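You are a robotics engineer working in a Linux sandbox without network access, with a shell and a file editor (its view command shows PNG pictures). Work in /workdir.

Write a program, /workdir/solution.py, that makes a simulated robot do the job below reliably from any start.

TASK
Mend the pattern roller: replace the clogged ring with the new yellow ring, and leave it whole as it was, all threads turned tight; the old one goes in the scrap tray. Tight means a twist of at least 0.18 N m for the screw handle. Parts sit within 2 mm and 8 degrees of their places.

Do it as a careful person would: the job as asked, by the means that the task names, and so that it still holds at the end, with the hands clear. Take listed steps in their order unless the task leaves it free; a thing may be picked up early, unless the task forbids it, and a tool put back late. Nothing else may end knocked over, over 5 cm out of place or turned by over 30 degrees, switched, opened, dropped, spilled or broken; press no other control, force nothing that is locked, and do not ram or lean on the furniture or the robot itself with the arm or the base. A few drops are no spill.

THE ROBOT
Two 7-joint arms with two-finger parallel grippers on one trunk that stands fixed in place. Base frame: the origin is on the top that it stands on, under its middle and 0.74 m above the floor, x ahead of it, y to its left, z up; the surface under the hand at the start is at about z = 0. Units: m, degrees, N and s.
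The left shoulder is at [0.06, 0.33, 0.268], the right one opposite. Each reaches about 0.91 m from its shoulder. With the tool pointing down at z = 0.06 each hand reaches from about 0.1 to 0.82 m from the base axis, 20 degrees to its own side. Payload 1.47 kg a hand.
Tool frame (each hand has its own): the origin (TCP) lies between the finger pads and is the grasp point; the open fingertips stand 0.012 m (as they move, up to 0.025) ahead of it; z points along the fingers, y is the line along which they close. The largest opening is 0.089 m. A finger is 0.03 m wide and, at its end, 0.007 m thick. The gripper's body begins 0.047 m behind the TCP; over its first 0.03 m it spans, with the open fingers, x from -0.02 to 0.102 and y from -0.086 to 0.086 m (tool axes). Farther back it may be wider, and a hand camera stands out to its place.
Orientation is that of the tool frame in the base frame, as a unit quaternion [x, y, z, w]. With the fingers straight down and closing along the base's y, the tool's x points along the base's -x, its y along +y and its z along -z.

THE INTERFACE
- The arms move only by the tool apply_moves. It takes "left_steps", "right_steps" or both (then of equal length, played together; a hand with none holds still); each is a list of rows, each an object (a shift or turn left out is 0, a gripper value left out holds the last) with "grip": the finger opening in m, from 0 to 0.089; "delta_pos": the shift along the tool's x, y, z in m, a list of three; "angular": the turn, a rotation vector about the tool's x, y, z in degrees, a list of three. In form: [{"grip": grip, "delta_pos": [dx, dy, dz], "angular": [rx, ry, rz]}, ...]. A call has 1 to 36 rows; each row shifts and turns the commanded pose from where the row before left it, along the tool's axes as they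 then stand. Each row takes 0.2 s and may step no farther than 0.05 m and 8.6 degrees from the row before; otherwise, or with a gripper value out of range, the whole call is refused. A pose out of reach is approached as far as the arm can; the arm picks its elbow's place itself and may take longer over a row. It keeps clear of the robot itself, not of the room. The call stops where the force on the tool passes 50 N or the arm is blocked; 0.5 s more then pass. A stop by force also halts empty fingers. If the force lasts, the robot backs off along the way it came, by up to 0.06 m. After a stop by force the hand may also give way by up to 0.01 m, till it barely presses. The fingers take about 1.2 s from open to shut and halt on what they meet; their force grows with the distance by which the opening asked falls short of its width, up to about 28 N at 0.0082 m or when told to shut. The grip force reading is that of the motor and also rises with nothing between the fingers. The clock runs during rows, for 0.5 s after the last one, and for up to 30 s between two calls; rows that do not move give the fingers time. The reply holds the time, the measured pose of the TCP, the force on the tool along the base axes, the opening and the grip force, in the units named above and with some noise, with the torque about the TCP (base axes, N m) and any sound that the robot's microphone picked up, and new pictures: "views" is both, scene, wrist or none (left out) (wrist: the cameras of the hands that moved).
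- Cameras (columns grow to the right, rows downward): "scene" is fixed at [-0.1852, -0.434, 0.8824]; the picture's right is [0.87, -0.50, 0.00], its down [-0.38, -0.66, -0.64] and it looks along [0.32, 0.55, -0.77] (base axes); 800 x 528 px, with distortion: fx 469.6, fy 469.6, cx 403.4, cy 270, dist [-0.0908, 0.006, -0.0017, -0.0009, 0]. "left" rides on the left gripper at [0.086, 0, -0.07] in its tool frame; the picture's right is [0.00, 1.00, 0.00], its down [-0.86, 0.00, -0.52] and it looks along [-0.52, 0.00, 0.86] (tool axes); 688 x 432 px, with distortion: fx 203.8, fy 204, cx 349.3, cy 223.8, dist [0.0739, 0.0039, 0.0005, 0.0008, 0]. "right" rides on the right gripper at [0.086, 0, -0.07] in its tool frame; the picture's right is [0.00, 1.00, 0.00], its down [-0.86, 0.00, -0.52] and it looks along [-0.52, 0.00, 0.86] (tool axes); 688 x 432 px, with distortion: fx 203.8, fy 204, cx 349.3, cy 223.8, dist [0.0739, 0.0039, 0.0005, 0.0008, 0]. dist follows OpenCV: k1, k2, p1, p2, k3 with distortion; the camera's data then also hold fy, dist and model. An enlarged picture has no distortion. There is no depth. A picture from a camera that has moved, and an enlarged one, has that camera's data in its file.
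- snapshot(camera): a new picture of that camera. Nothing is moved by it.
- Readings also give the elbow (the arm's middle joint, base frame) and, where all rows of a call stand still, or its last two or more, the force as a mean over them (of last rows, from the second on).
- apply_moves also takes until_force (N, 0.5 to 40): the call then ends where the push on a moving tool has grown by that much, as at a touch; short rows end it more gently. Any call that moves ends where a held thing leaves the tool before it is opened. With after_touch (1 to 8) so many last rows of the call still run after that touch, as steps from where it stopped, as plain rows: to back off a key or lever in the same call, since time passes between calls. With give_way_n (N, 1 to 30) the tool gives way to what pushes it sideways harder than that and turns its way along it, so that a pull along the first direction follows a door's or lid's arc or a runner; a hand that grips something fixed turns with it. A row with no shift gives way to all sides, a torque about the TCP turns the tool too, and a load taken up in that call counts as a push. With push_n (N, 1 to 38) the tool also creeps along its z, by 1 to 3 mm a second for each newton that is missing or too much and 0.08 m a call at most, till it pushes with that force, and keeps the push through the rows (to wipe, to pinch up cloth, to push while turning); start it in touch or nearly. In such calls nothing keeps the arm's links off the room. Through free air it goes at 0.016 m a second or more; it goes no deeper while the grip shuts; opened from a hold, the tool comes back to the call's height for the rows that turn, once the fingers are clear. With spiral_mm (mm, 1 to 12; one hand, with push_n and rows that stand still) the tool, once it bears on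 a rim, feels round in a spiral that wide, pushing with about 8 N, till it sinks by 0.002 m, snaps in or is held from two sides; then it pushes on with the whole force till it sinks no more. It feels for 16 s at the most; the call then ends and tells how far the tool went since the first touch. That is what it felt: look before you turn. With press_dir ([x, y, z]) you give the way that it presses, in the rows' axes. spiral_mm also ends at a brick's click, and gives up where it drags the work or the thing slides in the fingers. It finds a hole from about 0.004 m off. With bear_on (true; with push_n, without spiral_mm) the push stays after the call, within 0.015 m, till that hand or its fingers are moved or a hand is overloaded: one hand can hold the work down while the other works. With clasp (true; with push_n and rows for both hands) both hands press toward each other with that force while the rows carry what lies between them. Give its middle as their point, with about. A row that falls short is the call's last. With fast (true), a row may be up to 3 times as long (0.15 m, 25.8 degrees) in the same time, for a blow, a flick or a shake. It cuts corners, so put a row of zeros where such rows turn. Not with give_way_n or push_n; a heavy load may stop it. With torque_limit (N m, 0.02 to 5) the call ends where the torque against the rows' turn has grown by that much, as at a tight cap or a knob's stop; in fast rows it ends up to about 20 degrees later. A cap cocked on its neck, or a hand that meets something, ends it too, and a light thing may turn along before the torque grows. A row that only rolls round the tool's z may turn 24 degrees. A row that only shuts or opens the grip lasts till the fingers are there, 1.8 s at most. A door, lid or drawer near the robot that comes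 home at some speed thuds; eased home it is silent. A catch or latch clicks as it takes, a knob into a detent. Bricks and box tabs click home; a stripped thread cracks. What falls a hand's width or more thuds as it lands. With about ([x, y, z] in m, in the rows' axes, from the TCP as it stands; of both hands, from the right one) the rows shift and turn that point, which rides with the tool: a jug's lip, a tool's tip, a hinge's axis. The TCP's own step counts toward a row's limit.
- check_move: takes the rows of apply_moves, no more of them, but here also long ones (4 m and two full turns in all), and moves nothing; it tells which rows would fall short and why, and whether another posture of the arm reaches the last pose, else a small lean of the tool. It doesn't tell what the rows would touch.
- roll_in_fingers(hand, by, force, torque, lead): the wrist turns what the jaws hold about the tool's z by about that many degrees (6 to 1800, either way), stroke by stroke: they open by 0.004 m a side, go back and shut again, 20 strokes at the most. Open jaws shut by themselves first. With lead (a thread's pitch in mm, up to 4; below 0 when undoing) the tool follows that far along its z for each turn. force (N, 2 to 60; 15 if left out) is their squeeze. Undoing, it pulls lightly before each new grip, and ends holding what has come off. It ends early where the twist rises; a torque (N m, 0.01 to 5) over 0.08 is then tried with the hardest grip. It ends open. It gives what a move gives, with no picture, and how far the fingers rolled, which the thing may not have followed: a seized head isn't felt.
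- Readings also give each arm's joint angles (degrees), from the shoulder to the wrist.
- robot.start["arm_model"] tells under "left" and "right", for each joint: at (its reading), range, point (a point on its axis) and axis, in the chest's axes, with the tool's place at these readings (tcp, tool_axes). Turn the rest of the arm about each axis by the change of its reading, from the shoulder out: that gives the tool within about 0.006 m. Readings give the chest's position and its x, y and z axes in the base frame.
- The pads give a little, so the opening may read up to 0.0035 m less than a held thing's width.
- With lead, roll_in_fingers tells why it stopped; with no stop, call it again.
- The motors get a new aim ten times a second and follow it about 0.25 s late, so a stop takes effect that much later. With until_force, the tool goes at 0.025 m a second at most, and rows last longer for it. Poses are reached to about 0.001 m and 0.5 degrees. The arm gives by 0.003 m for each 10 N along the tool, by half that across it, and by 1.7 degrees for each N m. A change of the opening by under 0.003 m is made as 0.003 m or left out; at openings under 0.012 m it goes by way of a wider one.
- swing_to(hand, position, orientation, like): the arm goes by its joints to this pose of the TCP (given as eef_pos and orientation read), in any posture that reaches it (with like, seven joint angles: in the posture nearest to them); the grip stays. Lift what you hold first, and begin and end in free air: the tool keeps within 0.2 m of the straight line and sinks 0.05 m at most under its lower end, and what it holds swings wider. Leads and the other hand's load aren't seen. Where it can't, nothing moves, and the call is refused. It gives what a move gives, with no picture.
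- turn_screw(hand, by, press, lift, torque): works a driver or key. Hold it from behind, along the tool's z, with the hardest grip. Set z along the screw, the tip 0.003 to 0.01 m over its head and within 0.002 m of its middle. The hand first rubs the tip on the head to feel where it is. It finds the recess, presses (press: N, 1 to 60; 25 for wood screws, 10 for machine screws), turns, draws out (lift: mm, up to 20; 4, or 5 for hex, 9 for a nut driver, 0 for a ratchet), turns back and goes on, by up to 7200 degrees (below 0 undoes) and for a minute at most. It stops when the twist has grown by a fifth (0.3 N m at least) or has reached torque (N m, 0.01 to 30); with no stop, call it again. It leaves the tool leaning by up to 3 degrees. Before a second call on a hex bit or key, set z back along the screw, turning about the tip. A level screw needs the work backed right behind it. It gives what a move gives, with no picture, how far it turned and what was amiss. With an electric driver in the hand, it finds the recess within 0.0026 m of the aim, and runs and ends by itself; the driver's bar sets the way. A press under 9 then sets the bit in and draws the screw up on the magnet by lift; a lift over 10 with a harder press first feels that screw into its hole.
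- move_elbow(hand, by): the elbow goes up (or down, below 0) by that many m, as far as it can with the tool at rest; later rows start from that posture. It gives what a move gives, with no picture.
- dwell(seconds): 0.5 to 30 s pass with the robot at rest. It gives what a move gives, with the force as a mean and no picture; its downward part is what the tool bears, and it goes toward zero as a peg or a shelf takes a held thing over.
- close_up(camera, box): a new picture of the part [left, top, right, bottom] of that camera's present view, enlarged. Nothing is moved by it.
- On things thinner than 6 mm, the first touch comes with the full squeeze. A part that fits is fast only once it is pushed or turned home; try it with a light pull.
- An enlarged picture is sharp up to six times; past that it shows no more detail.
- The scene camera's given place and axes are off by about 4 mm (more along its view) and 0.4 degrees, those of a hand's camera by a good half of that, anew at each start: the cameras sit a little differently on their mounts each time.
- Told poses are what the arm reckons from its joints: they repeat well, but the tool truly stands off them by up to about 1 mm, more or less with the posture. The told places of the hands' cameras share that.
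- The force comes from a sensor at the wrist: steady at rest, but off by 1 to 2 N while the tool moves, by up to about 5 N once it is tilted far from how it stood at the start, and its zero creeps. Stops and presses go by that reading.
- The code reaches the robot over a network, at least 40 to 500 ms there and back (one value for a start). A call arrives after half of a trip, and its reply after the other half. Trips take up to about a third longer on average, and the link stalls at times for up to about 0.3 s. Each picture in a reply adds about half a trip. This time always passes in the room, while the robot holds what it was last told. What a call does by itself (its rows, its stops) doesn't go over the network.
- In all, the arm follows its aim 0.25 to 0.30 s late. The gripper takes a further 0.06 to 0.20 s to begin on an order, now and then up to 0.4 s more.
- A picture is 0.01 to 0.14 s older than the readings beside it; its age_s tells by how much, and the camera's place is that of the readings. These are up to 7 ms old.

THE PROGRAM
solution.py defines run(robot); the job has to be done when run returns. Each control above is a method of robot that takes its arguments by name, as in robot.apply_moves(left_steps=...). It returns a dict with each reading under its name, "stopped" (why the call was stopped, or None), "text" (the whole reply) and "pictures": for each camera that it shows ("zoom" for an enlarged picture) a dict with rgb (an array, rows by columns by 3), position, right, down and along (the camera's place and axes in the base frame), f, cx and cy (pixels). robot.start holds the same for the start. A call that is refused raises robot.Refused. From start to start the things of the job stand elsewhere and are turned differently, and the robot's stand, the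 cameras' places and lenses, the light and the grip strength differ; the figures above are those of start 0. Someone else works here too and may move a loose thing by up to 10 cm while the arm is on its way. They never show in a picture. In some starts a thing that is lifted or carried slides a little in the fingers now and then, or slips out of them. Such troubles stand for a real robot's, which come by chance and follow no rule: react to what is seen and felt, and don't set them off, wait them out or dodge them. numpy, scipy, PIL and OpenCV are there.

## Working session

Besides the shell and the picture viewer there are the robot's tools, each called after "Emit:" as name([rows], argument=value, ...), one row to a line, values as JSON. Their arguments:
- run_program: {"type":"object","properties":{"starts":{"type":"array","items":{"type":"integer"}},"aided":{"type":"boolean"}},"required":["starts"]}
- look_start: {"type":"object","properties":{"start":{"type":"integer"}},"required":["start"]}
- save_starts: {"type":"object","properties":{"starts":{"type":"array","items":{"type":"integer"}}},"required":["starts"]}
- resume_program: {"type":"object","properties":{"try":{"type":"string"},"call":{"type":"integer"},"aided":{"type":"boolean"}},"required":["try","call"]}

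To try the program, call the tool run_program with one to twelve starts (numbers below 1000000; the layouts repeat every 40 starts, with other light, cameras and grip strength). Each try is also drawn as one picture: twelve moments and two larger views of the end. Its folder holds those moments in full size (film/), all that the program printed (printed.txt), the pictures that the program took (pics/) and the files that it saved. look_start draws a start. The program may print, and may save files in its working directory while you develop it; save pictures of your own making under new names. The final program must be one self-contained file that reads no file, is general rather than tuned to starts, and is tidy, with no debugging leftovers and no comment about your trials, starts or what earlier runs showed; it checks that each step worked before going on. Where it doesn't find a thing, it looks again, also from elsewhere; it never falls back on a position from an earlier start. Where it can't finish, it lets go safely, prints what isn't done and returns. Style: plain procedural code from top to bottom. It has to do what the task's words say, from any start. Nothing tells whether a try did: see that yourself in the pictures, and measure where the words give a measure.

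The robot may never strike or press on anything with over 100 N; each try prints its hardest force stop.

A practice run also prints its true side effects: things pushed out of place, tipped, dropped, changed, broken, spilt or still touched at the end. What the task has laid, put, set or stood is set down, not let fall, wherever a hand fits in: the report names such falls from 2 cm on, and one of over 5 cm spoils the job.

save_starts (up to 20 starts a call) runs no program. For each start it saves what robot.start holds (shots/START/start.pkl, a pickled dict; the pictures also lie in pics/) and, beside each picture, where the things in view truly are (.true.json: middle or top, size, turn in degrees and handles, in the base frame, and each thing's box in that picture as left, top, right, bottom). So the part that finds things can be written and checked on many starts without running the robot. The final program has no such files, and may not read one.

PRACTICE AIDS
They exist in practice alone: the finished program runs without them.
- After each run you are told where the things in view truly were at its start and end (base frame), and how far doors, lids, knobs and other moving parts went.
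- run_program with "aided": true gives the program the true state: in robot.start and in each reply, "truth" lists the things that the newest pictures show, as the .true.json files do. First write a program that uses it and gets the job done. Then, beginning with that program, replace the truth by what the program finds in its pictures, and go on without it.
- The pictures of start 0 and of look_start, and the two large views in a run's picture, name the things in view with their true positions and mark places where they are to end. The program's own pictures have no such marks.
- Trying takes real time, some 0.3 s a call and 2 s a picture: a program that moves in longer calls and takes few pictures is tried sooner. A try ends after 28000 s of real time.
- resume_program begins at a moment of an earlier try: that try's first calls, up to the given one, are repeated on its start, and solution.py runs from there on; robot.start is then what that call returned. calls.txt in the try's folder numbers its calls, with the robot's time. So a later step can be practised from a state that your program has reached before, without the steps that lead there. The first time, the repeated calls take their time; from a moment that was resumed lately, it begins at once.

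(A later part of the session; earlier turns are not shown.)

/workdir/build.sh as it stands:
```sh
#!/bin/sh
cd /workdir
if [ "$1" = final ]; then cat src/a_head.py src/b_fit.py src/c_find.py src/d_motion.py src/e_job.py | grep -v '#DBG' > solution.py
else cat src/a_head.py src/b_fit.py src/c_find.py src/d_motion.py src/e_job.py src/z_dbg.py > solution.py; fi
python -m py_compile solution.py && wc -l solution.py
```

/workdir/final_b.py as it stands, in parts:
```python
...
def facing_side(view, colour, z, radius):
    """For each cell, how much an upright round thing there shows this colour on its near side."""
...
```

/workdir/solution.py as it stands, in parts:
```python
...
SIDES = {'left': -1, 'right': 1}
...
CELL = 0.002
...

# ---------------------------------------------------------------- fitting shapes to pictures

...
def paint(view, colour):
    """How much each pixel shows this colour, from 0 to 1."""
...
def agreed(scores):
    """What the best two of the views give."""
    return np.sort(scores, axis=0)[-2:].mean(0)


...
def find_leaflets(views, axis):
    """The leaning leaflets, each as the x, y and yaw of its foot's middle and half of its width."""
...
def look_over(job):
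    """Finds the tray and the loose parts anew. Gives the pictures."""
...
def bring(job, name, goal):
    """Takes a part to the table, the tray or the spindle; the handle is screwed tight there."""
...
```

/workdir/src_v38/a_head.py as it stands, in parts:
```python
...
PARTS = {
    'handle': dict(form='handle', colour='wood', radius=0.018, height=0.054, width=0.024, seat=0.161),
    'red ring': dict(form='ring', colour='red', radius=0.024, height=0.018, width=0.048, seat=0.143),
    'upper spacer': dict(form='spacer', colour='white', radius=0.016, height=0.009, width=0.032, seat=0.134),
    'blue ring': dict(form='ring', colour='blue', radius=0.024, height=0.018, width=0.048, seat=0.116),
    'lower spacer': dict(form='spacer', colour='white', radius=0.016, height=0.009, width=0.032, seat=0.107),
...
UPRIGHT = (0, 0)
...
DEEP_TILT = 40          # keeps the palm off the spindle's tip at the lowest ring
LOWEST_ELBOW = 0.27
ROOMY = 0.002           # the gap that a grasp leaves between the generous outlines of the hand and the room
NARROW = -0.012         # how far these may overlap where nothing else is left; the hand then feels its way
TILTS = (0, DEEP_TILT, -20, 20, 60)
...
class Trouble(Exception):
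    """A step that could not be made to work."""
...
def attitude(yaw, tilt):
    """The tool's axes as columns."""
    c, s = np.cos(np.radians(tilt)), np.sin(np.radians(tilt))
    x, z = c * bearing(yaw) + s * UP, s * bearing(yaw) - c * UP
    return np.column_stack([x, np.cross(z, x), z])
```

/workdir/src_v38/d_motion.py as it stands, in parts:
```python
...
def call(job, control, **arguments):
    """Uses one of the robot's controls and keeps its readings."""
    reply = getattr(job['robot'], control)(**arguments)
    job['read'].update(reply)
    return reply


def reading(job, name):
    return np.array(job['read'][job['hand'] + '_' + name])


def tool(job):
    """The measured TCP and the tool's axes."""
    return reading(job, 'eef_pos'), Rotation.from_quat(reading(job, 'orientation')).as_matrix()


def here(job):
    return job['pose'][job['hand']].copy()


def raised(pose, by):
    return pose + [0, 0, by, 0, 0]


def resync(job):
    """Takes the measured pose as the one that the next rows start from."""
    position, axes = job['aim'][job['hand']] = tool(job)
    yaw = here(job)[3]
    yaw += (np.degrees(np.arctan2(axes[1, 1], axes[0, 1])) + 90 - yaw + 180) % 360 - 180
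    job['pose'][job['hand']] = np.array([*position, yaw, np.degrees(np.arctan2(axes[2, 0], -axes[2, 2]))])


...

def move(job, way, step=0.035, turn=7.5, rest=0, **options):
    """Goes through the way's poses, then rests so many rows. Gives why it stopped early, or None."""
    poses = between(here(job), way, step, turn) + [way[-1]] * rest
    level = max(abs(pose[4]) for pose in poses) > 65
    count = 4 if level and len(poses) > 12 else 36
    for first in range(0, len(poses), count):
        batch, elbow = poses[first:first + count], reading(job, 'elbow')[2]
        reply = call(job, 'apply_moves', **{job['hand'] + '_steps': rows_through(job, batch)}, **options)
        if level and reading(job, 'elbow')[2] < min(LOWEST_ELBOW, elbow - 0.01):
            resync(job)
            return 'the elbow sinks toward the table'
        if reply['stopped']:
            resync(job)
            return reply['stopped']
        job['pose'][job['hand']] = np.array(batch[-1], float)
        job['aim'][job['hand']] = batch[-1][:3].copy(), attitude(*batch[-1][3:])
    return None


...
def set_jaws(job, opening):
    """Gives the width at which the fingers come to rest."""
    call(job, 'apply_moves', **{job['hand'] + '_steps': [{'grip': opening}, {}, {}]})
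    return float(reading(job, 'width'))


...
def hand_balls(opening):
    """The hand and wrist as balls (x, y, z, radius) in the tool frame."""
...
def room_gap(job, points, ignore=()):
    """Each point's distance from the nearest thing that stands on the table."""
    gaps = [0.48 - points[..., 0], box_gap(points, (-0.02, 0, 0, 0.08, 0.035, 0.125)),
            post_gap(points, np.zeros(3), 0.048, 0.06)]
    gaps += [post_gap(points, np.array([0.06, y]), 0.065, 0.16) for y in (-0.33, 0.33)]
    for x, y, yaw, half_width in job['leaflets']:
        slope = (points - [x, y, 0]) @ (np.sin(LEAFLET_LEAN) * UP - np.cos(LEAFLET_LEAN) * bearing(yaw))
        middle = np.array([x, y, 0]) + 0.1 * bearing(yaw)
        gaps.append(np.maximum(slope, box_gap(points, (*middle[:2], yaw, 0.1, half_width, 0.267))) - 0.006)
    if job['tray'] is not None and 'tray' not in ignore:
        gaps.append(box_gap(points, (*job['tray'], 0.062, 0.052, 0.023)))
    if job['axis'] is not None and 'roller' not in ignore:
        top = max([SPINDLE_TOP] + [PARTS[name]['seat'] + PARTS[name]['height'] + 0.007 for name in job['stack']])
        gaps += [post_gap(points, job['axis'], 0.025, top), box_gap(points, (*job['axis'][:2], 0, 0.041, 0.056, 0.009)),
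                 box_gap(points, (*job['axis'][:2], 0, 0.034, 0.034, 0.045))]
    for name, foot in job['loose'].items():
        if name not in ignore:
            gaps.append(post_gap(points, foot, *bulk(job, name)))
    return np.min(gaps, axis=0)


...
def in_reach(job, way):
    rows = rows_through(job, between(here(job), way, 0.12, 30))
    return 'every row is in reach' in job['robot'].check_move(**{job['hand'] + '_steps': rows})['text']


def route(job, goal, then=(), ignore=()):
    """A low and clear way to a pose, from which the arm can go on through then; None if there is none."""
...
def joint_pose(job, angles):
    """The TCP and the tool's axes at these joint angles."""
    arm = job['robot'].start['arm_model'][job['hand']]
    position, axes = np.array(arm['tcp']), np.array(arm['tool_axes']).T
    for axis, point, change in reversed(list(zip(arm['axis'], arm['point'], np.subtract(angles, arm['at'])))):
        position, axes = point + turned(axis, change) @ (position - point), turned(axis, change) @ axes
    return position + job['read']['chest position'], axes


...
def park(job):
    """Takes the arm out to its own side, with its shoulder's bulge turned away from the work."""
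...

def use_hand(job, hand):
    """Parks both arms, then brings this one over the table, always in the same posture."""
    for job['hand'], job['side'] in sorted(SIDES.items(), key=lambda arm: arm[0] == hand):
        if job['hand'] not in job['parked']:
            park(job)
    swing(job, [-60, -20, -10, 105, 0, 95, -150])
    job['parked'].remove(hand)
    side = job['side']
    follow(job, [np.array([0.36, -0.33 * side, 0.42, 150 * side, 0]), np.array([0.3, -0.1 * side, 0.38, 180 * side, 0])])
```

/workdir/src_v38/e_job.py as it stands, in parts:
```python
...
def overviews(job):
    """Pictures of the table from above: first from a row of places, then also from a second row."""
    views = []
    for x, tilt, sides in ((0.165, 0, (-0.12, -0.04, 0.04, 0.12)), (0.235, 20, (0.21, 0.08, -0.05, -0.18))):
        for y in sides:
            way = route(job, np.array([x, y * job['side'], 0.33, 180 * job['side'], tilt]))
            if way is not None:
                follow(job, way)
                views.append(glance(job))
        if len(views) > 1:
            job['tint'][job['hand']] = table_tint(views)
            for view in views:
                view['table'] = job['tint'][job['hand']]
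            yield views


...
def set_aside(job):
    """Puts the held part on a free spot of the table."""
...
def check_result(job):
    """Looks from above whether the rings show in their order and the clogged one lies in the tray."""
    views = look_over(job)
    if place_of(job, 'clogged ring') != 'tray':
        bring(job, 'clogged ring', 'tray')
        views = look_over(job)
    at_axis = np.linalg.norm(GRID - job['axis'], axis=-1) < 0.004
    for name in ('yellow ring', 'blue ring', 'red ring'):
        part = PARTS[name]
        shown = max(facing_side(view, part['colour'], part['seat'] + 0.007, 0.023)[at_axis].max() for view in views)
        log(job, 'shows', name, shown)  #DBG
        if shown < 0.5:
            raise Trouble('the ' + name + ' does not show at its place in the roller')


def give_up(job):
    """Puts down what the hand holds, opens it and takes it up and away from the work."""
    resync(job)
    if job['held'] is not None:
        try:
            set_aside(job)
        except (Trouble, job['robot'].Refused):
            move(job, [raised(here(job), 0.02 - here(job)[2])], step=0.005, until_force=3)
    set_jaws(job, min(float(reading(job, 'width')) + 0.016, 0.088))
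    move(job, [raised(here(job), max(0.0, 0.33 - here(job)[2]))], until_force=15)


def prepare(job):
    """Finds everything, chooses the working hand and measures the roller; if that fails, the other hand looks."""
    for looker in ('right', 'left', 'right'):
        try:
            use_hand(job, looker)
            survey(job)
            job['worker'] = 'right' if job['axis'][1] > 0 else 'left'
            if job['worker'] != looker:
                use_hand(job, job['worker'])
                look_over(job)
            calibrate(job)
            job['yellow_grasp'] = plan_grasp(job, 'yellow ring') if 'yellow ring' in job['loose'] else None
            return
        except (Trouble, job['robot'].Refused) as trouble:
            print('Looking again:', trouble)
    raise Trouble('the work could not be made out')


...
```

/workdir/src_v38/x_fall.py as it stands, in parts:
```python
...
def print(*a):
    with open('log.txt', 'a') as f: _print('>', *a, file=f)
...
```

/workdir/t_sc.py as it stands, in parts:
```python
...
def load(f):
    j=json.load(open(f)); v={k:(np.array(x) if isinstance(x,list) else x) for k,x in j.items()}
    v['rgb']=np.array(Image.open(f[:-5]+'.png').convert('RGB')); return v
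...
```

Emit:
resume_program(try="038_start56", call=235)

```text
start 56: the program ran to its end; ended at 455 s after 7 calls; force stops 0; side effects: none; picture: runs/039_start56/film.png
truly, at the start (base frame, m): green ring middle [0.13, 0.14, 0.071], turned -90.0 degrees; yellow ring middle [0.162, 0.0, 0.009], turned 121.0 degrees; blue ring middle [0.13, 0.14, 0.125], turned -90.0 degrees; red ring middle [0.13, 0.14, 0.152], turned -90.0 degrees; screw handle middle [0.13, 0.14, 0.188], turned -90.0 degrees; clogged ring middle [0.13, 0.14, 0.098], turned -90.0 degrees; pattern roller leaflet middle [0.37, 0.068, 0.133], turned -96.0 degrees; roller spindle middle [0.13, 0.14, 0.091], turned -90.0 degrees; triangular tile middle [0.152, 0.631, 0.006], turned -70.0 degrees
truly, at the end (base frame, m): green ring middle [0.13, 0.14, 0.071], turned -88.0 degrees; spacer middle [0.13, 0.14, 0.085], turned -88.0 degrees; yellow ring middle [0.086, 0.022, 0.009], turned 114.0 degrees; spacer middle [0.233, 0.151, 0.005], turned 63.0 degrees; blue ring middle [0.041, 0.105, 0.009], turned -177.0 degrees; spacer middle [0.209, -0.064, 0.005], turned -87.0 degrees; red ring middle [0.216, 0.072, 0.009], turned -57.0 degrees; screw handle middle [0.225, 0.208, 0.027], turned 60.0 degrees; clogged ring middle [0.075, -0.16, 0.013], turned 12.0 degrees; scrap top [0.08, -0.16, 0.004], turned -90.0 degrees; roller spindle middle [0.13, 0.14, 0.091], turned -88.0 degrees; scrap tray middle [0.08, -0.16, 0.011], turned -90.0 degrees; pattern roller leaflet middle [0.37, 0.068, 0.133], turned -96.0 degrees; oblong tile middle [0.15, 0.77, 0.006], turned -55.0 degrees; jumbo hangtag middle [0.125, 0.92, 0.017], turned -90.0 degrees; hangtag leaflet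 middle [0.439, 0.92, 0.133], turned -90.0 degrees
{'stopped': None, 'clock': 453.0, 'left_eef_pos': [0.1418, 0.7936, 0.3917], 'left_orientation': [0.985, -0.173, -0.001, 0.001], 'left_force': [-0.5, -0.4, 0.3], 'left_ft_torque': [0.06, -0.09, -0.01], 'left_width': 0.0888, 'left_grip_force': 0.0, 'left_joint angles': [-141.3, 0.1, 61.4, 89.9, -0.2, 90.1, -99.8], 'left_elbow': [0.0689, 0.382, 0.5611], 'right_eef_pos': [0.1578, -0.0083, 0.1395], 'right_orientation': [0.569, 0.747, 0.209, -0.273], 'right_force': [-1.8, -0.7, -1.0], 'right_ft_torque': [0.19, -0.16, -0.19], 'right_width': 0.0644, 'right_grip_force': 0.0, 'right_joint angles': [-40.2, 56.8, 119.0, 158.3, 110.2, -31.0, -153.4], 'right_elbow': [0.2659, -0.444, 0.45], "right joints allow a turn about the tool's z of": [360.0, -30.0], 'chest position': [0.0, -0.0002, 0.2679], 'chest axes': [[1.0, 0.0, 0.0], [0.0, 1.0, 0.0], [0.0, 0.0, 1.0]]}
[  0.158  -0.008   0.14  105.373  40.22 ]
up1 1 every row is in reach
up 2 every row is in reach
over 5 right hand would fall short: row 4, 5 (row 4: joint 6, 7 at its end (1 is at the shoulder); short by 0.034 m and 26.0 degrees; another posture of the arm reaches the last pose)
over2 5 right hand would fall short: row 4, 5 (row 4: joint 6, 7 at its end (1 is at the shoulder); short by 0.044 m and 29.0 degrees; another posture of the arm reaches the last pose)
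untilt 2 every row is in reach
yaw 2 right hand would fall short: row 1, 2 (row 1: joint 2, 7 at its end (1 is at the shoulder); short by 0.001 m and 8.0 degrees; another posture of the arm reaches the last pose)
fwd 1 every row is in reach
```

```bash
cd /workdir; cat > /tmp/t56.py <<'EOF'

def show(job, tag):
    print(tag, round(job['read']['clock']), reading(job, 'eef_pos'), tool(job)[1][:, 2], reading(job, 'joint angles'), reading(job, 'elbow'), reading(job,'force'), job['read']['stopped'])
real_once = swing_once
def swing_once(job, angles):
    try:
        real_once(job, angles)
    except job['robot'].Refused as e:
        print('refused', np.array(angles), e)
        raise
    print('   asked', np.array(angles), joint_pose(job, angles)[0])
    show(job, 'swung')
real_move = move
def move(job, way, **kw):
    r = real_move(job, way, **kw)
    show(job, 'moved')
    return r
def run(robot):
    np.set_printoptions(precision=2, suppress=True, linewidth=200)
    print({k: v for k, v in robot.start.get('arm_model', {}).items()})
    job = dict(robot=robot, read=dict(robot.start), aim={}, pose={}, first={}, mount={}, tint={}, parked=set(),
               held=None, axis=np.array([0.13,0.14,0]), tray=None, leaflets=[], loose={}, yaw={}, screwed=0.0, least_gap=ROOMY,
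               posture=dict.fromkeys(PARTS, UPRIGHT), stack=set())
    if 'arm_model' not in robot.start:
        robot.start['arm_model'] = ARM
    job['hand'], job['side'] = 'right', 1
    job['pose']['right'] = np.array([0,0,0,0.,0])
    resync(job)
    park(job)
EOF
python3 - <<'EOF'
import pickle,glob
s=pickle.load(open(sorted(glob.glob('/workdir/shots/*/start.pkl'))[0],'rb'))
print(s['arm_model'])
open('/tmp/arm.py','w').write('\nARM = '+repr(s['arm_model'])+'\n')
EOF
cat src/a_head.py src/b_fit.py src/c_find.py src/d_motion.py src/e_job.py | grep -v '#DBG' > solution.py; cat /tmp/arm.py /tmp/t56.py >> solution.py; sed -i "s/^    print({k: v for k, v in robot.start.get('arm_model'.*//" solution.py
```

```text
{'left': {'at': [-37.19, -25.86, 9.02, 122.55, 3.93, 83.23, 150.46], 'range': [[-175.0, 175.0], [-116.0, 118.0], [-175.0, 175.0], [-3.0, 181.0], [-175.0, 175.0], [-95.0, 178.0], [-175.0, 175.0]], 'point': [[0.06, 0.33, 0.0], [0.06, 0.33, 0.0], [-0.0418, 0.2528, 0.2637], [0.0003, 0.2744, 0.2863], [0.3069, 0.442, 0.3216], [0.3069, 0.442, 0.3216], [0.3727, 0.4794, 0.2243]], 'axis': [[0.0, 0.0, -1.0], [-0.6045, 0.7966, 0.0], [0.3474, 0.2636, -0.8999], [-0.4846, 0.8721, 0.0684], [-0.8636, -0.4894, 0.1211], [-0.493, 0.87, 0.0004], [0.003, 0.0012, 1.0]], 'slides': [False, False, False, False, False, False, False], 'tcp': [0.3723, 0.4792, 0.0745], 'tool_axes': [[-1.0, 0.0, 0.003], [-0.0001, 1.0, -0.0012], [-0.003, -0.0012, -1.0]]}, 'right': {'at': [40.79, -3.94, 12.93, 89.93, 0.91, 93.92, -126.26], 'range': [[-175.0, 175.0], [-116.0, 118.0], [-175.0, 175.0], [-3.0, 181.0], [-175.0, 175.0], [-95.0, 178.0], [-175.0, 175.0]], 'point': [[0.06, -0.33, 0.0], [0.06, -0.33, 0.0], [0.0448, -0.3431, 0.2923], [0.0757, -0.3009, 0.2959], [0.2737, -0.0289, 0.3965], [0.2737, -0.0289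, 0.3965], [0.3186, 0.0324, 0.2995]], 'axis': [[0.0, 0.0, 1.0], [-0.6533, 0.7571, 0.0], [-0.052, -0.0448, 0.9976], [-0.8057, 0.5921, -0.0154], [0.5899, 0.8046, 0.0682], [-0.8065, 0.5913, 0.0005], [-0.0005, 0.0001, -1.0]], 'slides': [False, False, False, False, False, False, False], 'tcp': [0.3185, 0.0324, 0.1497], 'tool_axes': [[-1.0, -0.0002, 0.0005], [-0.0002, 1.0, 0.0001], [-0.0005, 0.0001, -1.0]]}}
```

Emit:
resume_program(try="038_start56", call=235)

```text
start 56: the program ran to its end; ended at 469 s after 12 calls; force stops 8, the hardest at 70 N; side effects: none; picture: runs/040_start56/film.png
truly, at the start (base frame, m): green ring middle [0.13, 0.14, 0.071], turned -90.0 degrees; yellow ring middle [0.162, 0.0, 0.009], turned 121.0 degrees; blue ring middle [0.13, 0.14, 0.125], turned -90.0 degrees; red ring middle [0.13, 0.14, 0.152], turned -90.0 degrees; screw handle middle [0.13, 0.14, 0.188], turned -90.0 degrees; clogged ring middle [0.13, 0.14, 0.098], turned -90.0 degrees; pattern roller leaflet middle [0.37, 0.068, 0.133], turned -96.0 degrees; roller spindle middle [0.13, 0.14, 0.091], turned -90.0 degrees; triangular tile middle [0.152, 0.631, 0.006], turned -70.0 degrees
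truly, at the end (base frame, m): green ring middle [0.13, 0.14, 0.071], turned -88.0 degrees; spacer middle [0.13, 0.14, 0.085], turned -88.0 degrees; yellow ring middle [0.086, 0.022, 0.009], turned 114.0 degrees; spacer middle [0.233, 0.151, 0.005], turned 63.0 degrees; blue ring middle [0.041, 0.105, 0.009], turned -177.0 degrees; spacer middle [0.209, -0.064, 0.005], turned -87.0 degrees; red ring middle [0.216, 0.072, 0.009], turned -57.0 degrees; screw handle middle [0.225, 0.208, 0.027], turned 60.0 degrees; clogged ring middle [0.075, -0.16, 0.013], turned 12.0 degrees; scrap top [0.08, -0.16, 0.004], turned -90.0 degrees; oblong tile middle [0.15, 0.77, 0.006], turned -55.0 degrees; round tile middle [0.07, 0.77, 0.006], turned -90.0 degrees; arched tile middle [0.15, 0.7, 0.006], turned -110.0 degrees; jumbo hangtag middle [0.125, 0.92, 0.017], turned -90.0 degrees; square tile middle [0.07, 0.7, 0.006], turned -65.0 degrees; triangular tile middle [0.152, 0.631, 0.006], turned -70.0 degrees
0.37 -0.42] [ -45.    22.5  105.8   97.6  103.8  -44.3 -146.8] [ 0.17 -0.36  0.54] [-6.6 -2.5  2. ] stopped (right hand): the force on the tool passed its limit at 65 N (the readings are from after the stop); the commanded pose is now the measured one
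   asked [ -79.25   17.1    95.15   91.2    73.6    -2.4  -137.65] [ 0.72 -0.34  0.63]
swung 462 [ 0.57 -0.05  0.48] [ 0.85  0.37 -0.39] [ -49.3   21.3  108.6  100.8  100.6  -41.9 -142.8] [ 0.16 -0.37  0.55] [-5.5 -1.1  2. ] stopped (right hand): the force on the tool passed its limit at 57 N (the readings are from after the stop); the commanded pose is now the measured one
   asked [ -95.4    13.68   92.12   90.96   58.88   16.08 -130.12] [ 0.71 -0.46  0.63]
swung 464 [ 0.57 -0.05  0.48] [ 0.86  0.37 -0.36] [ -53.    20.1  111.1  103.7   97.1  -40.1 -138.2] [ 0.15 -0.37  0.55] [-5.5 -0.7  2.3] stopped (right hand): the force on the tool passed its limit at 61 N (the readings are from after the stop); the commanded pose is now the measured one
   asked [-111.55   10.26   89.09   90.72   44.16   34.56 -122.59] [ 0.65 -0.58  0.58]
swung 465 [ 0.57 -0.06  0.48] [ 0.87  0.37 -0.33] [ -56.3   19.8  113.5  106.1   93.4  -38.7 -134.3] [ 0.14 -0.37  0.55] [-5.4 -1.6  1.9] stopped (right hand): the force on the tool passed its limit at 62 N (the readings are from after the stop); the commanded pose is now the measured one
   asked [-127.7     6.84   86.06   90.48   29.44   53.04 -115.06] [ 0.54 -0.7   0.5 ]
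swung 466 [ 0.58 -0.06  0.49] [ 0.89  0.37 -0.28] [ -61.7   18.8  117.3  110.9   84.5  -37.2 -124. ] [ 0.14 -0.37  0.55] [-5.6  0.1  0.3] stopped (right hand): the force on the tool passed its limit at 64 N (the readings are from after the stop); the commanded pose is now the measured one
   asked [-143.85    3.42   83.03   90.24   14.72   71.52 -107.53] [ 0.36 -0.79  0.43]
swung 467 [ 0.58 -0.06  0.49] [ 0.89  0.38 -0.25] [ -65.3   19.1  120.1  113.5   79.6  -36.  -118.7] [ 0.13 -0.37  0.55] [-5.5 -0.4  2.2] stopped (right hand): the force on the tool passed its limit at 70 N (the readings are from after the stop); the commanded pose is now the measured one
   asked [-160.    0.   80.   90.    0.   90. -100.] [ 0.14 -0.79  0.39]
swung 469 [ 0.58 -0.06  0.49] [ 0.89  0.4  -0.21] [ -67.6   20.6  121.7  117.4   71.7  -35.6 -113.3] [ 0.13 -0.38  0.55] [-6.1 -1.3  2.7] stopped (right hand): the force on the tool passed its limit at 60 N (the readings are from after the stop); the commanded pose is now the measured one
```

```bash
cd /workdir; python3 - <<'EOF'
import re
p='src/d_motion.py'; s=open(p).read()
a=s.index('def swing_once'); b=s.index('def use_hand')
s=s[:a]+'''def air_gap(job, angles):
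    """How far the hand, at these joint angles, is over the tallest things and off the wall and the mast."""
    (position, axes), balls = joint_pose(job, angles), hand_balls(0.089)
    x, y, z = (position + balls[:, :3] @ axes.T).T
    return (np.min([z - 0.29, WALL - x, np.hypot(x + 0.06, y) - 0.06], axis=0) - balls[:, 3]).min()


def joint_stages(start, goal):
    return list(np.linspace(start, goal, int(np.ceil(abs(goal - start).max() / 15)) + 1)[1:])


def swing_once(job, angles):
    position, axes = joint_pose(job, angles)
    stopped = call(job, 'swing_to', hand=job['hand'], position=position.tolist(),
                   orientation=Rotation.from_matrix(axes).as_quat().tolist(), like=list(map(float, angles)))['stopped']
    resync(job)
    if stopped:
        raise Trouble('the arm was stopped in its swing (' + stopped + ')')


def swing(job, goal):
    """Takes the arm by its joints to a posture, through free air: at once, else by short stages with some joints first."""
    orders = sorted(itertools.product((False, True), repeat=7), key=sum)
    for number, early in enumerate(orders[:1] + orders):
        start = reading(job, 'joint angles')
        via = np.where(early, goal, start)
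        stages = joint_stages(start, via) + joint_stages(via, np.array(goal))
        if min(air_gap(job, stage) for stage in [start] + stages) < min(0, air_gap(job, start) - 0.005):
            continue
        if number: dbg(job, 'staged swing', number, early, start)  #DBG
        try:
            for stage in stages if number else [goal]:
                swing_once(job, stage)
            return
        except job['robot'].Refused:
            continue
    raise Trouble('the arm finds no free way to swing')


def park(job):
    """Takes the arm out to its own side, with its shoulder's bulge turned away from the work."""
    start, side = here(job), job['side']
    way = [np.array([*xy, 0.42, yaw * side, 0]) for xy, yaw in (
        (start[:2], start[3] * side), ((0.36, min(start[1] * side, -0.25) * side), 150), ((0.2, -0.66 * side), 100))]
    move(job, way if in_reach(job, way) else [raised(start, 0.42 - start[2])])
    swing(job, [-160, 0, 80, 90, 0, 90, -100])
    job['parked'].add(job['hand'])


'''+s[b:]
s=s.replace("gaps = [0.48 - points[..., 0],","gaps = [WALL - points[..., 0],")
s=s.replace('''def move(job, way, step=0.035, turn=7.5, rest=0, **options):
    """Goes through the way's poses, then rests so many rows. Gives why it stopped early, or None."""
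''','''def straighten(job):
    """Turns a hand that was left lying over to one side back to its yaw and tilt. Gives why it stopped early, or None."""
    (position, axes), level = job['aim'][job['hand']], attitude(*here(job)[3:])
    turn = Rotation.from_matrix(axes.T @ level).as_rotvec(degrees=True)
    if np.linalg.norm(turn) < 3:
        return None
    count = int(np.ceil(np.linalg.norm(turn) / 6))
    dbg(job, 'straighten', turn)  #DBG
    rows = [{'angular': (turn / count).tolist()}] * count
    stopped = call(job, 'apply_moves', **{job['hand'] + '_steps': rows}, until_force=10)['stopped']
    job['aim'][job['hand']] = position, level
    return stopped


def move(job, way, step=0.035, turn=7.5, rest=0, **options):
    """Goes through the way's poses, then rests so many rows. Gives why it stopped early, or None."""
    if straighten(job):
        resync(job)
        return 'the hand cannot be set straight'
''')
open(p,'w').write(s)
p='src/a_head.py'; s=open(p).read()
s=s.replace("LOWEST_ELBOW = 0.27\n","LOWEST_ELBOW = 0.27\nWALL = 0.48             # how far ahead the hand may go\n")
open(p,'w').write(s)
p='src/e_job.py'; s=open(p).read()
s=s.replace('''    views = []
    for x, tilt, sides in ((0.165''','''    views = []
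    if route(job, np.array([0.165, 0, 0.33, 180 * job['side'], 0])) is None:
        dbg(job, 'dead end', reading(job, 'joint angles'))  #DBG
        use_hand(job, job['hand'])
    for x, tilt, sides in ((0.165''')
s=s.replace('''        shown = max(facing_side(view, part['colour'], part['seat'] + 0.007, 0.023)[at_axis].max() for view in views)
''','''        shown = max((facing_side(view, part['colour'], part['seat'] + 0.007, 0.023)[at_axis].max() for view in views), default=0)
''')
open(p,'w').write(s)
EOF
cat > t_sw.py <<'EOF'
import sys, numpy as np, time
src=''.join(l for f in ('a_head','b_fit','c_find','d_motion','e_job') for l in open(f'src/{f}.py') if '#DBG' not in l)
exec(src); exec(open('/tmp/arm.py').read())
np.set_printoptions(precision=3, suppress=True, linewidth=200)
class R: start={'arm_model':ARM}
PARK=np.array([-160, 0, 80, 90, 0, 90, -100.]); HOME=np.array([-60, -20, -10, 105, 0, 95, -150.])
def plan(job,start,goal):
    orders = sorted(itertools.product((False, True), repeat=7), key=sum)
    ok=[]
    for early in orders:
        via=np.where(early,goal,start); st=joint_stages(start,via)+joint_stages(via,goal)
        if min(air_gap(job,s) for s in [start]+st) >= min(0,air_gap(job,start)-0.005): ok.append(''.join(str(int(e)) for e in early))
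    return ok
for hand in ('right','left'):
    job=dict(robot=R,hand=hand,read={'chest position':np.array([0,0,0.268])})
    for a in (PARK,HOME,[-141.3, 0.1, 61.4, 89.9, -0.2, 90.1, -99.8]): print(hand,joint_pose(job,a)[0],air_gap(job,a))
    st=joint_stages(np.array([-141.3, 0.1, 61.4, 89.9, -0.2, 90.1, -99.8]),HOME)
    print([round(air_gap(job,s),3) for s in st]); print([joint_pose(job,s)[0] for s in st])
job['hand']='right'
t=time.time()
for a in ([-40.2, 56.8, 119.0, 158.3, 110.2, -31.0, -153.4],[ -45.,22.5,105.8,97.6,103.8,-44.3,-146.8]):
    a=np.array(a); print(joint_pose(job,a)[0],air_gap(job,a),plan(job,a,PARK)[:8],time.time()-t)
EOF
python3 t_sw.py
```

```text
right [ 0.142 -0.794  0.392] 0.08970743297826139
right [ 0.178 -0.67   0.42 ] 0.11478415058503727
right [ 0.141 -0.794  0.392] 0.0898289119126377
[np.float64(0.086), np.float64(0.09), np.float64(0.098), np.float64(0.108), np.float64(0.117), np.float64(0.115)]
[array([ 0.157, -0.775,  0.39 ]), array([ 0.168, -0.754,  0.395]), array([ 0.176, -0.732,  0.404]), array([ 0.179, -0.71 ,  0.413]), array([ 0.18 , -0.689,  0.419]), array([ 0.178, -0.67 ,  0.42 ])]
left [0.142 0.794 0.392] 0.0897147732704961
left [0.178 0.671 0.42 ] 0.11474698853364956
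left [0.141 0.794 0.392] 0.08983774495794705
[np.float64(0.086), np.float64(0.09), np.float64(0.098), np.float64(0.108), np.float64(0.117), np.float64(0.115)]
[array([0.157, 0.775, 0.39 ]), array([0.168, 0.754, 0.395]), array([0.175, 0.732, 0.404]), array([0.179, 0.71 , 0.413]), array([0.18 , 0.689, 0.419]), array([0.178, 0.671, 0.42 ])]
[ 0.158 -0.009  0.139] -0.16798508327663259 ['0000010', '1000000', '0000011', '0000110', '0001010', '1000010', '1000100', '1001000'] 0.39191436767578125
[ 0.57  -0.051  0.476] -0.1280629756453725 [] 0.7814714908599854
```

```bash
cd /workdir; python3 - <<'EOF'
p='src/d_motion.py'; s=open(p).read()
s=s.replace("< min(0, air_gap(job, start) - 0.005):","< np.clip(air_gap(job, start) - 0.005, -0.05, 0):")
open(p,'w').write(s)
p='src/e_job.py'; s=open(p).read()
a=s.index('def give_up'); b=s.index('def prepare')
s=s[:a]+'''def give_up(job):
    """Puts down what the hand holds, opens it and takes it up and away from the work."""
    resync(job)
    if job['held'] is not None:
        try:
            set_aside(job)
        except (Trouble, job['robot'].Refused):
            move(job, [raised(here(job), 0.02 - here(job)[2])], step=0.005, until_force=3)
    set_jaws(job, min(float(reading(job, 'width')) + 0.016, 0.088))
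    move(job, [raised(here(job), max(0.0, 0.33 - here(job)[2]))], until_force=15)


'''+s[b:]
open(p,'w').write(s)
EOF
cat > /tmp/t56.py <<'EOF'

def show(job, tag):
    print(tag, round(job['read']['clock']), reading(job, 'eef_pos'), tool(job)[1][:, 2], reading(job, 'joint angles'), reading(job, 'elbow'), job['read']['stopped'])
real_once = swing_once
def swing_once(job, angles):
    try:
        real_once(job, angles)
    except job['robot'].Refused as e:
        print('refused', np.array(angles), e)
        raise
    print('   asked', np.array(angles), joint_pose(job, angles)[0])
    show(job, 'swung')
real_move = move
def move(job, way, **kw):
    r = real_move(job, way, **kw)
    show(job, 'moved')
    return r
def run(robot):
    np.set_printoptions(precision=2, suppress=True, linewidth=200)
    job = dict(robot=robot, read=dict(robot.start), aim={}, pose={}, first={}, mount={}, tint={}, parked={'left'},
               held=None, axis=np.array([0.13,0.14,0]), tray=None, leaflets=[], loose={}, yaw={}, screwed=0.0, least_gap=ROOMY,
               posture=dict.fromkeys(PARTS, UPRIGHT), stack=set())
    if 'arm_model' not in robot.start:
        robot.start['arm_model'] = ARM
    job['hand'], job['side'] = 'right', 1
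    job['pose']['right'] = np.array([0,0,0,0.,0])
    resync(job)
    use_hand(job, 'right')
EOF
cat src/a_head.py src/b_fit.py src/c_find.py src/d_motion.py src/e_job.py | grep -v '#DBG' > solution.py; cat /tmp/arm.py /tmp/t56.py >> solution.py
```

```text
(no output)
```

Emit:
resume_program(try="038_start56", call=235)

```text
start 56: the program ran to its end; ended at 493 s after 26 calls; force stops 0; side effects: none; picture: runs/041_start56/film.png
truly, at the start (base frame, m): green ring middle [0.13, 0.14, 0.071], turned -90.0 degrees; yellow ring middle [0.162, 0.0, 0.009], turned 121.0 degrees; blue ring middle [0.13, 0.14, 0.125], turned -90.0 degrees; red ring middle [0.13, 0.14, 0.152], turned -90.0 degrees; screw handle middle [0.13, 0.14, 0.188], turned -90.0 degrees; clogged ring middle [0.13, 0.14, 0.098], turned -90.0 degrees; pattern roller leaflet middle [0.37, 0.068, 0.133], turned -96.0 degrees; roller spindle middle [0.13, 0.14, 0.091], turned -90.0 degrees; triangular tile middle [0.152, 0.631, 0.006], turned -70.0 degrees
truly, at the end (base frame, m): green ring middle [0.13, 0.14, 0.071], turned -88.0 degrees; spacer middle [0.13, 0.14, 0.085], turned -88.0 degrees; yellow ring middle [0.086, 0.022, 0.009], turned 114.0 degrees; spacer middle [0.233, 0.151, 0.005], turned 63.0 degrees; spacer middle [0.209, -0.064, 0.005], turned -87.0 degrees; red ring middle [0.216, 0.072, 0.009], turned -57.0 degrees; screw handle middle [0.225, 0.208, 0.027], turned 60.0 degrees; clogged ring middle [0.075, -0.16, 0.013], turned 12.0 degrees; scrap top [0.08, -0.16, 0.004], turned -90.0 degrees; pattern roller leaflet middle [0.37, 0.068, 0.133], turned -96.0 degrees; oblong tile middle [0.15, 0.77, 0.006], turned -55.0 degrees; round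 tile middle [0.07, 0.77, 0.006], turned -90.0 degrees; arched tile middle [0.15, 0.7, 0.006], turned -110.0 degrees; jumbo hangtag middle [0.125, 0.92, 0.017], turned -90.0 degrees; square tile middle [0.07, 0.7, 0.006], turned -65.0 degrees; triangular tile middle [0.152, 0.631, 0.006], turned -70.0 degrees
] [-156.9   50.9  132.7  110.1  109.   -50.7 -151.3] [-0.11 -0.45  0.48] None
   asked [-160.     43.42  127.25  108.    101.02  -33.9  -147.55] [ 0.25 -0.85  0.51]
swung 474 [ 0.25 -0.85  0.51] [ 0.57 -0.79 -0.25] [-157.    46.1  127.3  108.1   97.7  -37.1 -146.5] [-0.1  -0.44  0.49] None
   asked [-160.     38.6   122.    106.     89.8   -20.13 -142.27] [ 0.27 -0.88  0.55]
swung 475 [ 0.27 -0.88  0.55] [ 0.61 -0.78 -0.09] [-158.2   40.2  122.1  105.5   89.7  -22.1 -143.8] [-0.08 -0.43  0.51] None
   asked [-160.     33.77  116.75  104.     78.57   -6.37 -136.98] [ 0.3  -0.9   0.58]
swung 476 [ 0.3  -0.9   0.58] [ 0.69 -0.72  0.01] [-159.7   33.7  116.7  103.6   80.4   -6.6 -138.9] [-0.06 -0.42  0.52] None
   asked [-160.     28.95  111.5   102.     67.35    7.4  -131.7 ] [ 0.32 -0.9   0.59]
swung 477 [ 0.32 -0.9   0.59] [ 0.79 -0.62 -0.  ] [-160.8   28.   111.5  101.9   68.1    8.3 -131.7] [-0.04 -0.42  0.54] None
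   asked [-160.     24.12  106.25  100.     56.12   21.17 -126.42] [ 0.35 -0.89  0.58]
swung 478 [ 0.35 -0.89  0.58] [ 0.86 -0.5  -0.11] [-159.9   24.7  106.7  100.3   54.8   20.3 -125.7] [-0.02 -0.42  0.54] None
   asked [-160.     19.3   101.     98.     44.9    34.93 -121.13] [ 0.36 -0.88  0.55]
swung 480 [ 0.36 -0.88  0.55] [ 0.87 -0.39 -0.3 ] [-159.3   21.1  101.5   98.5   42.5   33.7 -120.1] [-0.01 -0.41  0.55] None
   asked [-160.     14.48   95.75   96.     33.67   48.7  -115.85] [ 0.34 -0.86  0.49]
swung 481 [ 0.34 -0.86  0.49] [ 0.78 -0.3  -0.55] [-159.7   16.7   96.9   96.5   30.9   47.5 -114.5] [ 0.   -0.41  0.55] None
   asked [-160.      9.65   90.5    94.     22.45   62.47 -110.57] [ 0.3  -0.85  0.44]
swung 482 [ 0.3  -0.85  0.44] [ 0.59 -0.21 -0.78] [-160.1   10.5   91.1   94.1   21.4   62.1 -109.9] [ 0.03 -0.4   0.56] None
   asked [-160.      4.83   85.25   92.     11.23   76.23 -105.28] [ 0.23 -0.83  0.4 ]
swung 483 [ 0.23 -0.83  0.4 ] [ 0.31 -0.12 -0.94] [-157.4    3.8   81.9   91.9   12.4   76.4 -106.1] [ 0.06 -0.39  0.56] None
   asked [-160.    0.   80.   90.    0.   90. -100.] [ 0.14 -0.79  0.39]
swung 485 [ 0.14 -0.79  0.39] [ 0.  0. -1.] [-157.1    0.7   77.5   89.9   -0.6   90.1  -99.8] [ 0.07 -0.38  0.56] None
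   asked [ -60  -20  -10  105    0   95 -150] [ 0.18 -0.67  0.42]
swung 488 [ 0.18 -0.67  0.42] [ 0.05  0.03 -1.  ] [ -56.8  -20.1  -12.4  104.9   -0.9   95.  -149.3] [ 0.02 -0.29  0.56] None
moved 492 [ 0.3  -0.1   0.38] [ 0.  0. -1.] [ -14.8  -38.6   37.9  116.2   22.7   95.6 -161. ] [-0.08 -0.26  0.52] None
```

```bash
cd /workdir; ./build.sh
```

```text
1491 solution.py
```

Emit:
run_program(starts=[56])

```text
start 56: the program ran to its end; ended at 873 s after 487 calls; force stops 0; side effects: none; picture: runs/042_start56/film.png
truly, at the start (base frame, m): green ring middle [0.13, 0.14, 0.071], turned -90.0 degrees; yellow ring middle [0.162, 0.0, 0.009], turned 121.0 degrees; blue ring middle [0.13, 0.14, 0.125], turned -90.0 degrees; red ring middle [0.13, 0.14, 0.152], turned -90.0 degrees; screw handle middle [0.13, 0.14, 0.188], turned -90.0 degrees; clogged ring middle [0.13, 0.14, 0.098], turned -90.0 degrees; pattern roller leaflet middle [0.37, 0.068, 0.133], turned -96.0 degrees; roller spindle middle [0.13, 0.14, 0.091], turned -90.0 degrees; triangular tile middle [0.152, 0.631, 0.006], turned -70.0 degrees
truly, at the end (base frame, m): green ring middle [0.13, 0.14, 0.071], turned -93.0 degrees; yellow ring middle [0.13, 0.14, 0.098], turned 122.0 degrees; blue ring middle [0.13, 0.14, 0.125], turned -92.0 degrees; red ring middle [0.13, 0.14, 0.152], turned -93.0 degrees; screw handle middle [0.13, 0.14, 0.188], turned 37.0 degrees; clogged ring middle [0.075, -0.159, 0.013], turned 12.0 degrees; scrap top [0.08, -0.16, 0.004], turned -90.0 degrees; roller spindle middle [0.13, 0.14, 0.091], turned -93.0 degrees; pattern roller leaflet middle [0.37, 0.068, 0.133], turned -96.0 degrees; oblong tile middle [0.15, 0.77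, 0.006], turned -55.0 degrees; jumbo hangtag middle [0.125, 0.92, 0.017], turned -90.0 degrees; triangular tile middle [0.152, 0.631, 0.006], turned -70.0 degrees; scrap tray middle [0.08, -0.16, 0.011], turned -90.0 degrees; hangtag leaflet middle [0.439, 0.92, 0.133], turned -90.0 degrees
The handle took 6.1 turns and a twist of 0.33 N m.
The roller is mended: the yellow ring is in, the handle is tight, the clogged ring is in the tray.
```

Emit:
save_starts(starts=[56])

```text
shots/56: start.pkl, pics/000_scene.true.json, pics/000_right.true.json, pics/000_left.true.json
```

```bash
cd /workdir; cat runs/042_start56/log.txt | grep -v tighten | cut -c1-170 | head -60; cat fall.sh
```

```text
44s #25 find yellow ring False 1.0 [0.156 0.002]
51s #29 cal 0.51 [126.88  140.05  161.975]
57s #33 cal 0.52 [127.53  140.375 161.715]
63s #37 cal 0.51 [129.35 143.04 162.04]
69s #41 cal 0.54 [130.455 141.87  161.   ]
75s #45 cal 0.55 [132.925 140.44  162.17 ]
75s #45 calibrated [129.83  139.993  -1.841   0.934  -0.461] res 0.302 3.75
243s #120 handle weighs 0.5 180
250s #126 load handle 0.49 [-0.419 -0.    -0.06 ] -1.1 ac 0 al 0 nominal [225.548 208.445  69.706] yaw 150.0
255s #128 set down handle 0.3
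264s #135 measure red ring [0.644] [129.83  139.538 143.   ] 0
284s #147 load red ring 0.7 [-0.019  0.455 -0.065] -0.3 ac 0 al 0 nominal [215.318  72.391  69.801] yaw 180.0
288s #149 set down red ring 0.2
298s #156 measure upper spacer [0.608] [129.635 139.75  134.   ] 0
318s #168 load upper spacer 0.64 [-0.945 -0.52  -0.91 ] 0.5 ac 0 al 0 nominal [223.521 143.378  70.302] yaw 120.0
322s #170 set down upper spacer 0.3
332s #177 measure blue ring [0.617] [129.781 139.522 116.   ] 0
353s #188 load blue ring 0.82 [-0.191 -0.195  0.52 ] -0.5 ac 0 al 0 nominal [199.181 -72.134  69.6  ] yaw 150.0
357s #190 set down blue ring 0.6
367s #197 measure lower spacer [0.537] [129.651 139.636 107.   ] 0
391s #209 load lower spacer 0.53 [-0.289 -0.975 -0.649] 1.2 ac 0 al 0 nominal [ 39.418 104.37   70.707] yaw 60.0
396s #211 set down lower spacer -0.4
406s #218 measure clogged ring [0.469] [129.553 139.863  89.   ] 0
431s #229 tray red 107 0.995
434s #232 load clogged ring 0.66 [0.897 0.78  0.994] -3.8 ac 0 al 0 nominal [  74.464 -159.864   75.085] yaw 210.0
438s #234 set down clogged ring 0.7
450s #241 measure yellow ring [0.799] [161.525   0.05    0.   ] 0
469s #253 load yellow ring 0.75 [ 1.039 -0.65   2.154] -2.6 ac 0 al 0 nominal [130.204 140.23  193.296] yaw 110.0
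482s #259 threaded yellow ring 4.9 [-1.96 -0.77 -0.04]
487s #263 measure yellow ring [0.614] [130.35  140.091  89.   ] 0
494s #268 measure lower spacer [0.878] [ 40.13 104.65   0.  ] 0
513s #279 load lower spacer 0.67 [-1.749  0.    -1.235] 0.8 ac 0 al 0 nominal [130.223 139.993 192.   ] yaw 150.0
526s #285 threaded lower spacer 2.4 [-0.4  -0.91  0.61]
530s #289 measure lower spacer [0.557] [129.082 140.042 107.   ] 0
537s #294 measure blue ring [0.865] [200.    -71.805   0.   ] 0
557s #306 load blue ring 0.82 [1.151 0.195 0.13 ] -0.3 ac 0 al 0 nominal [130.1   139.897 191.5  ] yaw 150.0
568s #312 threaded blue ring 3.6 [-0.4  -1.08  0.55]
573s #316 measure blue ring [0.621] [129.667 140.351 116.   ] 0
580s #321 measure upper spacer [0.903] [224.195 144.13    0.   ] 0
598s #333 load upper spacer 0.67 [-0.691  0.52  -0.195] -0.3 ac 0 al 0 nominal [130.074 140.296 192.399] yaw 150.0
607s #337 threaded upper spacer 3.8 [-0.39 -0.91  0.45]
612s #341 measure upper spacer [0.622] [129.537 139.36  134.   ] 0
618s #346 measure red ring [0.745] [215.35  72.13   0.  ] 0
637s #358 load red ring 0.74 [ 0.722 -0.195  1.366] -0.9 ac 0 al 0 nominal [129.259 140.654 190.9  ] yaw 150.0
648s #364 threaded red ring 4.1 [-0.46 -1.09 -0.36]
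652s #368 measure red ring [0.659] [129.96  140.172 143.   ] 0
654s #369   tight [195.344   0.   ] -0.004
654s #369   tight [150.344  40.   ] -0.085
654s #369   tight [105.344  40.   ] -0.004
654s #369   tight [195.344  40.   ] -0.087
654s #369   tight [60.344 40.   ] -0.032
654s #369   tight [15.344 40.   ] -0.036
654s #369   tight [-29.656  40.   ] -0.038
654s #369   tight [195.344 -20.   ] -0.01
654s #369   tight [ 15.344 -20.   ] -0.026
654s #369   tight [-29.656 -20.   ] -0.025
654s #369   tight [150.344  20.   ] 0.0
654s #369   tight [195.344  20.   ] -0.001
654s #369   tight [60.344 20.   ] -0.005
654s #369   tight [15.344 20.   ] -0.007
#!/bin/sh
cd /workdir; ./build.sh >/dev/null; sed "s/SEED/$1/; s/COUNT/$2/" src/x_fall.py >> solution.py; python -m py_compile solution.py && echo ok
```

```bash
cd /workdir; python3 - <<'EOF'
import pickle, numpy as np
s=pickle.load(open('/workdir/shots/56/start.pkl','rb'))
pics={h:{k:(np.asarray(v).tolist() if not isinstance(v,(str,dict)) else v) for k,v in s['pictures'][h].items() if k!='rgb'} for h in ('left','right')}
rd={k:v for k,v in s.items() if k not in ('pictures','text','arm_model','truth')}
open('/tmp/st.py','w').write('\nARM = '+repr(s['arm_model'])+'\nPICS = '+repr(pics)+'\nRD = '+repr(rd)+'\n')
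print(pics['right'].keys(), {k:type(v) for k,v in s['pictures']['right'].items()})
EOF
cat > /tmp/t56.py <<'EOF'

def real_run(robot):
    now = dict(robot.start)
    robot.start['arm_model'] = ARM
    robot.start['pictures'] = {h: dict({k: (np.array(v) if isinstance(v, list) and k != 'dist' else v) for k, v in p.items()}, rgb=np.zeros((432, 688, 3), np.uint8)) for h, p in PICS.items()}
    job = dict(robot=robot, read=dict(RD), aim={}, pose={}, first={}, mount={}, tint={}, parked={'left'},
               held=None, axis=np.array([0.1298,0.1399,0]), tray=None, leaflets=[], loose={}, yaw={'handle': 60.}, screwed=0.0, least_gap=ROOMY,
               posture=dict.fromkeys(PARTS, UPRIGHT), stack=set(), worker='right', yellow_grasp=None)
    for job['hand'], job['side'] in SIDES.items():
        job['first'][job['hand']] = tool(job)
    job['read'].update(now)
    for job['hand'], job['side'] in SIDES.items():
        job['pose'][job['hand']] = np.array([0, 0, 0, 100.0 * job['side'], 0])
        job['mount'][job['hand']] = np.array([-1.841, 0.934, -0.461]) / 1000 * (job['hand'] == 'right')
        resync(job)
    job['tray'] = (0.08, -0.16, 0.0)
    job['loose'] = {'handle': np.array([0.225, 0.208, 0]), 'red ring': np.array([0.216, 0.072, 0]), 'upper spacer': np.array([0.233, 0.151, 0]),
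        'blue ring': np.array([0.041, 0.105, 0]), 'lower spacer': np.array([0.209, -0.064, 0]), 'clogged ring': np.array([0.075, -0.16, 0.004]), 'yellow ring': np.array([0.162, 0, 0])}
    views = look_over(job)
    job['leaflets'] = find_leaflets(views, job['axis'])
    bare = agreed([plan(view, paint(view, 'table'), 0.0) for view in views]) > 0.6
    job['bare'] = ndimage.distance_transform_edt(~ndimage.binary_opening(~bare, iterations=2)) * CELL
    print(job['leaflets'], job['loose'], job['tray'])
    for name in ['yellow ring', 'lower spacer', 'blue ring']:
        bring(job, name, 'spindle')
EOF
./build.sh; cat /tmp/st.py /tmp/t56.py >> solution.py
```

```text
dict_keys(['position', 'right', 'down', 'along', 'f', 'cx', 'cy', 'fy', 'dist', 'model', 'age_s']) {'position': <class 'numpy.ndarray'>, 'right': <class 'numpy.ndarray'>, 'down': <class 'numpy.ndarray'>, 'along': <class 'numpy.ndarray'>, 'f': <class 'float'>, 'cx': <class 'float'>, 'cy': <class 'float'>, 'fy': <class 'float'>, 'dist': <class 'numpy.ndarray'>, 'model': <class 'str'>, 'age_s': <class 'float'>, 'rgb': <class 'numpy.ndarray'>}
1491 solution.py
```

Emit:
resume_program(try="038_start56", call=235)

```text
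start 56: the program ran to its end; ended at 653 s after 124 calls; force stops 0; side effects: none; picture: runs/044_start56/film.png
truly, at the start (base frame, m): green ring middle [0.13, 0.14, 0.071], turned -90.0 degrees; yellow ring middle [0.162, 0.0, 0.009], turned 121.0 degrees; blue ring middle [0.13, 0.14, 0.125], turned -90.0 degrees; red ring middle [0.13, 0.14, 0.152], turned -90.0 degrees; screw handle middle [0.13, 0.14, 0.188], turned -90.0 degrees; clogged ring middle [0.13, 0.14, 0.098], turned -90.0 degrees; pattern roller leaflet middle [0.37, 0.068, 0.133], turned -96.0 degrees; roller spindle middle [0.13, 0.14, 0.091], turned -90.0 degrees; triangular tile middle [0.152, 0.631, 0.006], turned -70.0 degrees
truly, at the end (base frame, m): green ring middle [0.13, 0.14, 0.071], turned -89.0 degrees; yellow ring middle [0.13, 0.14, 0.098], turned 68.0 degrees; spacer middle [0.233, 0.151, 0.005], turned 63.0 degrees; blue ring middle [0.13, 0.14, 0.125], turned -87.0 degrees; red ring middle [0.216, 0.072, 0.009], turned -57.0 degrees; screw handle middle [0.225, 0.208, 0.027], turned 60.0 degrees; clogged ring middle [0.075, -0.16, 0.013], turned 12.0 degrees; scrap top [0.08, -0.16, 0.004], turned -90.0 degrees; roller spindle middle [0.13, 0.14, 0.091], turned -89.0 degrees; pattern roller leaflet middle [0.37, 0.068, 0.133], turned -96.0 degrees; scrap tray middle [0.08, -0.16, 0.011], turned -90.0 degrees; oblong tile middle [0.15, 0.77, 0.006], turned -55.0 degrees; round tile middle [0.07, 0.77, 0.006], turned -90.0 degrees; arched tile middle [0.15, 0.7, 0.006], turned -110.0 degrees; jumbo hangtag middle [0.125, 0.92, 0.017], turned -90.0 degrees; square tile middle [0.07, 0.7, 0.006], turned -65.0 degrees
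dead end [ -40.2   56.8  119.   158.3  110.2  -31.  -153.4]
staged swing 8 (True, False, False, False, False, False, False) [ -20.4   58.   143.   114.1  134.5  -75.1 -163.5]
[(np.float64(0.27335855067861664), np.float64(0.0900342871447514), -7, np.float64(0.22013239643028676)), (np.float64(0.3453639796083662), np.float64(-0.6188685545222997), 2, np.float64(0.12700831533691975))] {'handle': array([0.224, 0.208, 0.   ]), 'red ring': array([0.212, 0.07 , 0.   ]), 'upper spacer': array([0.232, 0.15 , 0.   ]), 'blue ring': array([0.04 , 0.104, 0.   ]), 'lower spacer': array([ 0.208, -0.064,  0.   ]), 'clogged ring': array([ 0.074, -0.16 ,  0.004]), 'yellow ring': array([0.086, 0.024, 0.   ])} (np.float64(0.07800000000000014), np.float64(-0.1579999999999997), 92)
odd grasp yellow ring [  0.089   0.024   0.03    0.    -20.   ] 0
```

```bash
cd /workdir; ./build.sh final; grep -n "dbg\|log(" solution.py | head; cp solution.py final_c.py
```

```text
1424 solution.py
95:        image = cv2.GaussianBlur(np.log(view['rgb'].astype(np.float32) + 12), (0, 0), 1.3)
190:        r, g, b = np.moveaxis(np.log(cv2.GaussianBlur(view['rgb'].astype(np.float32), (0, 0), 0.7) + 8), -1, 0)
```

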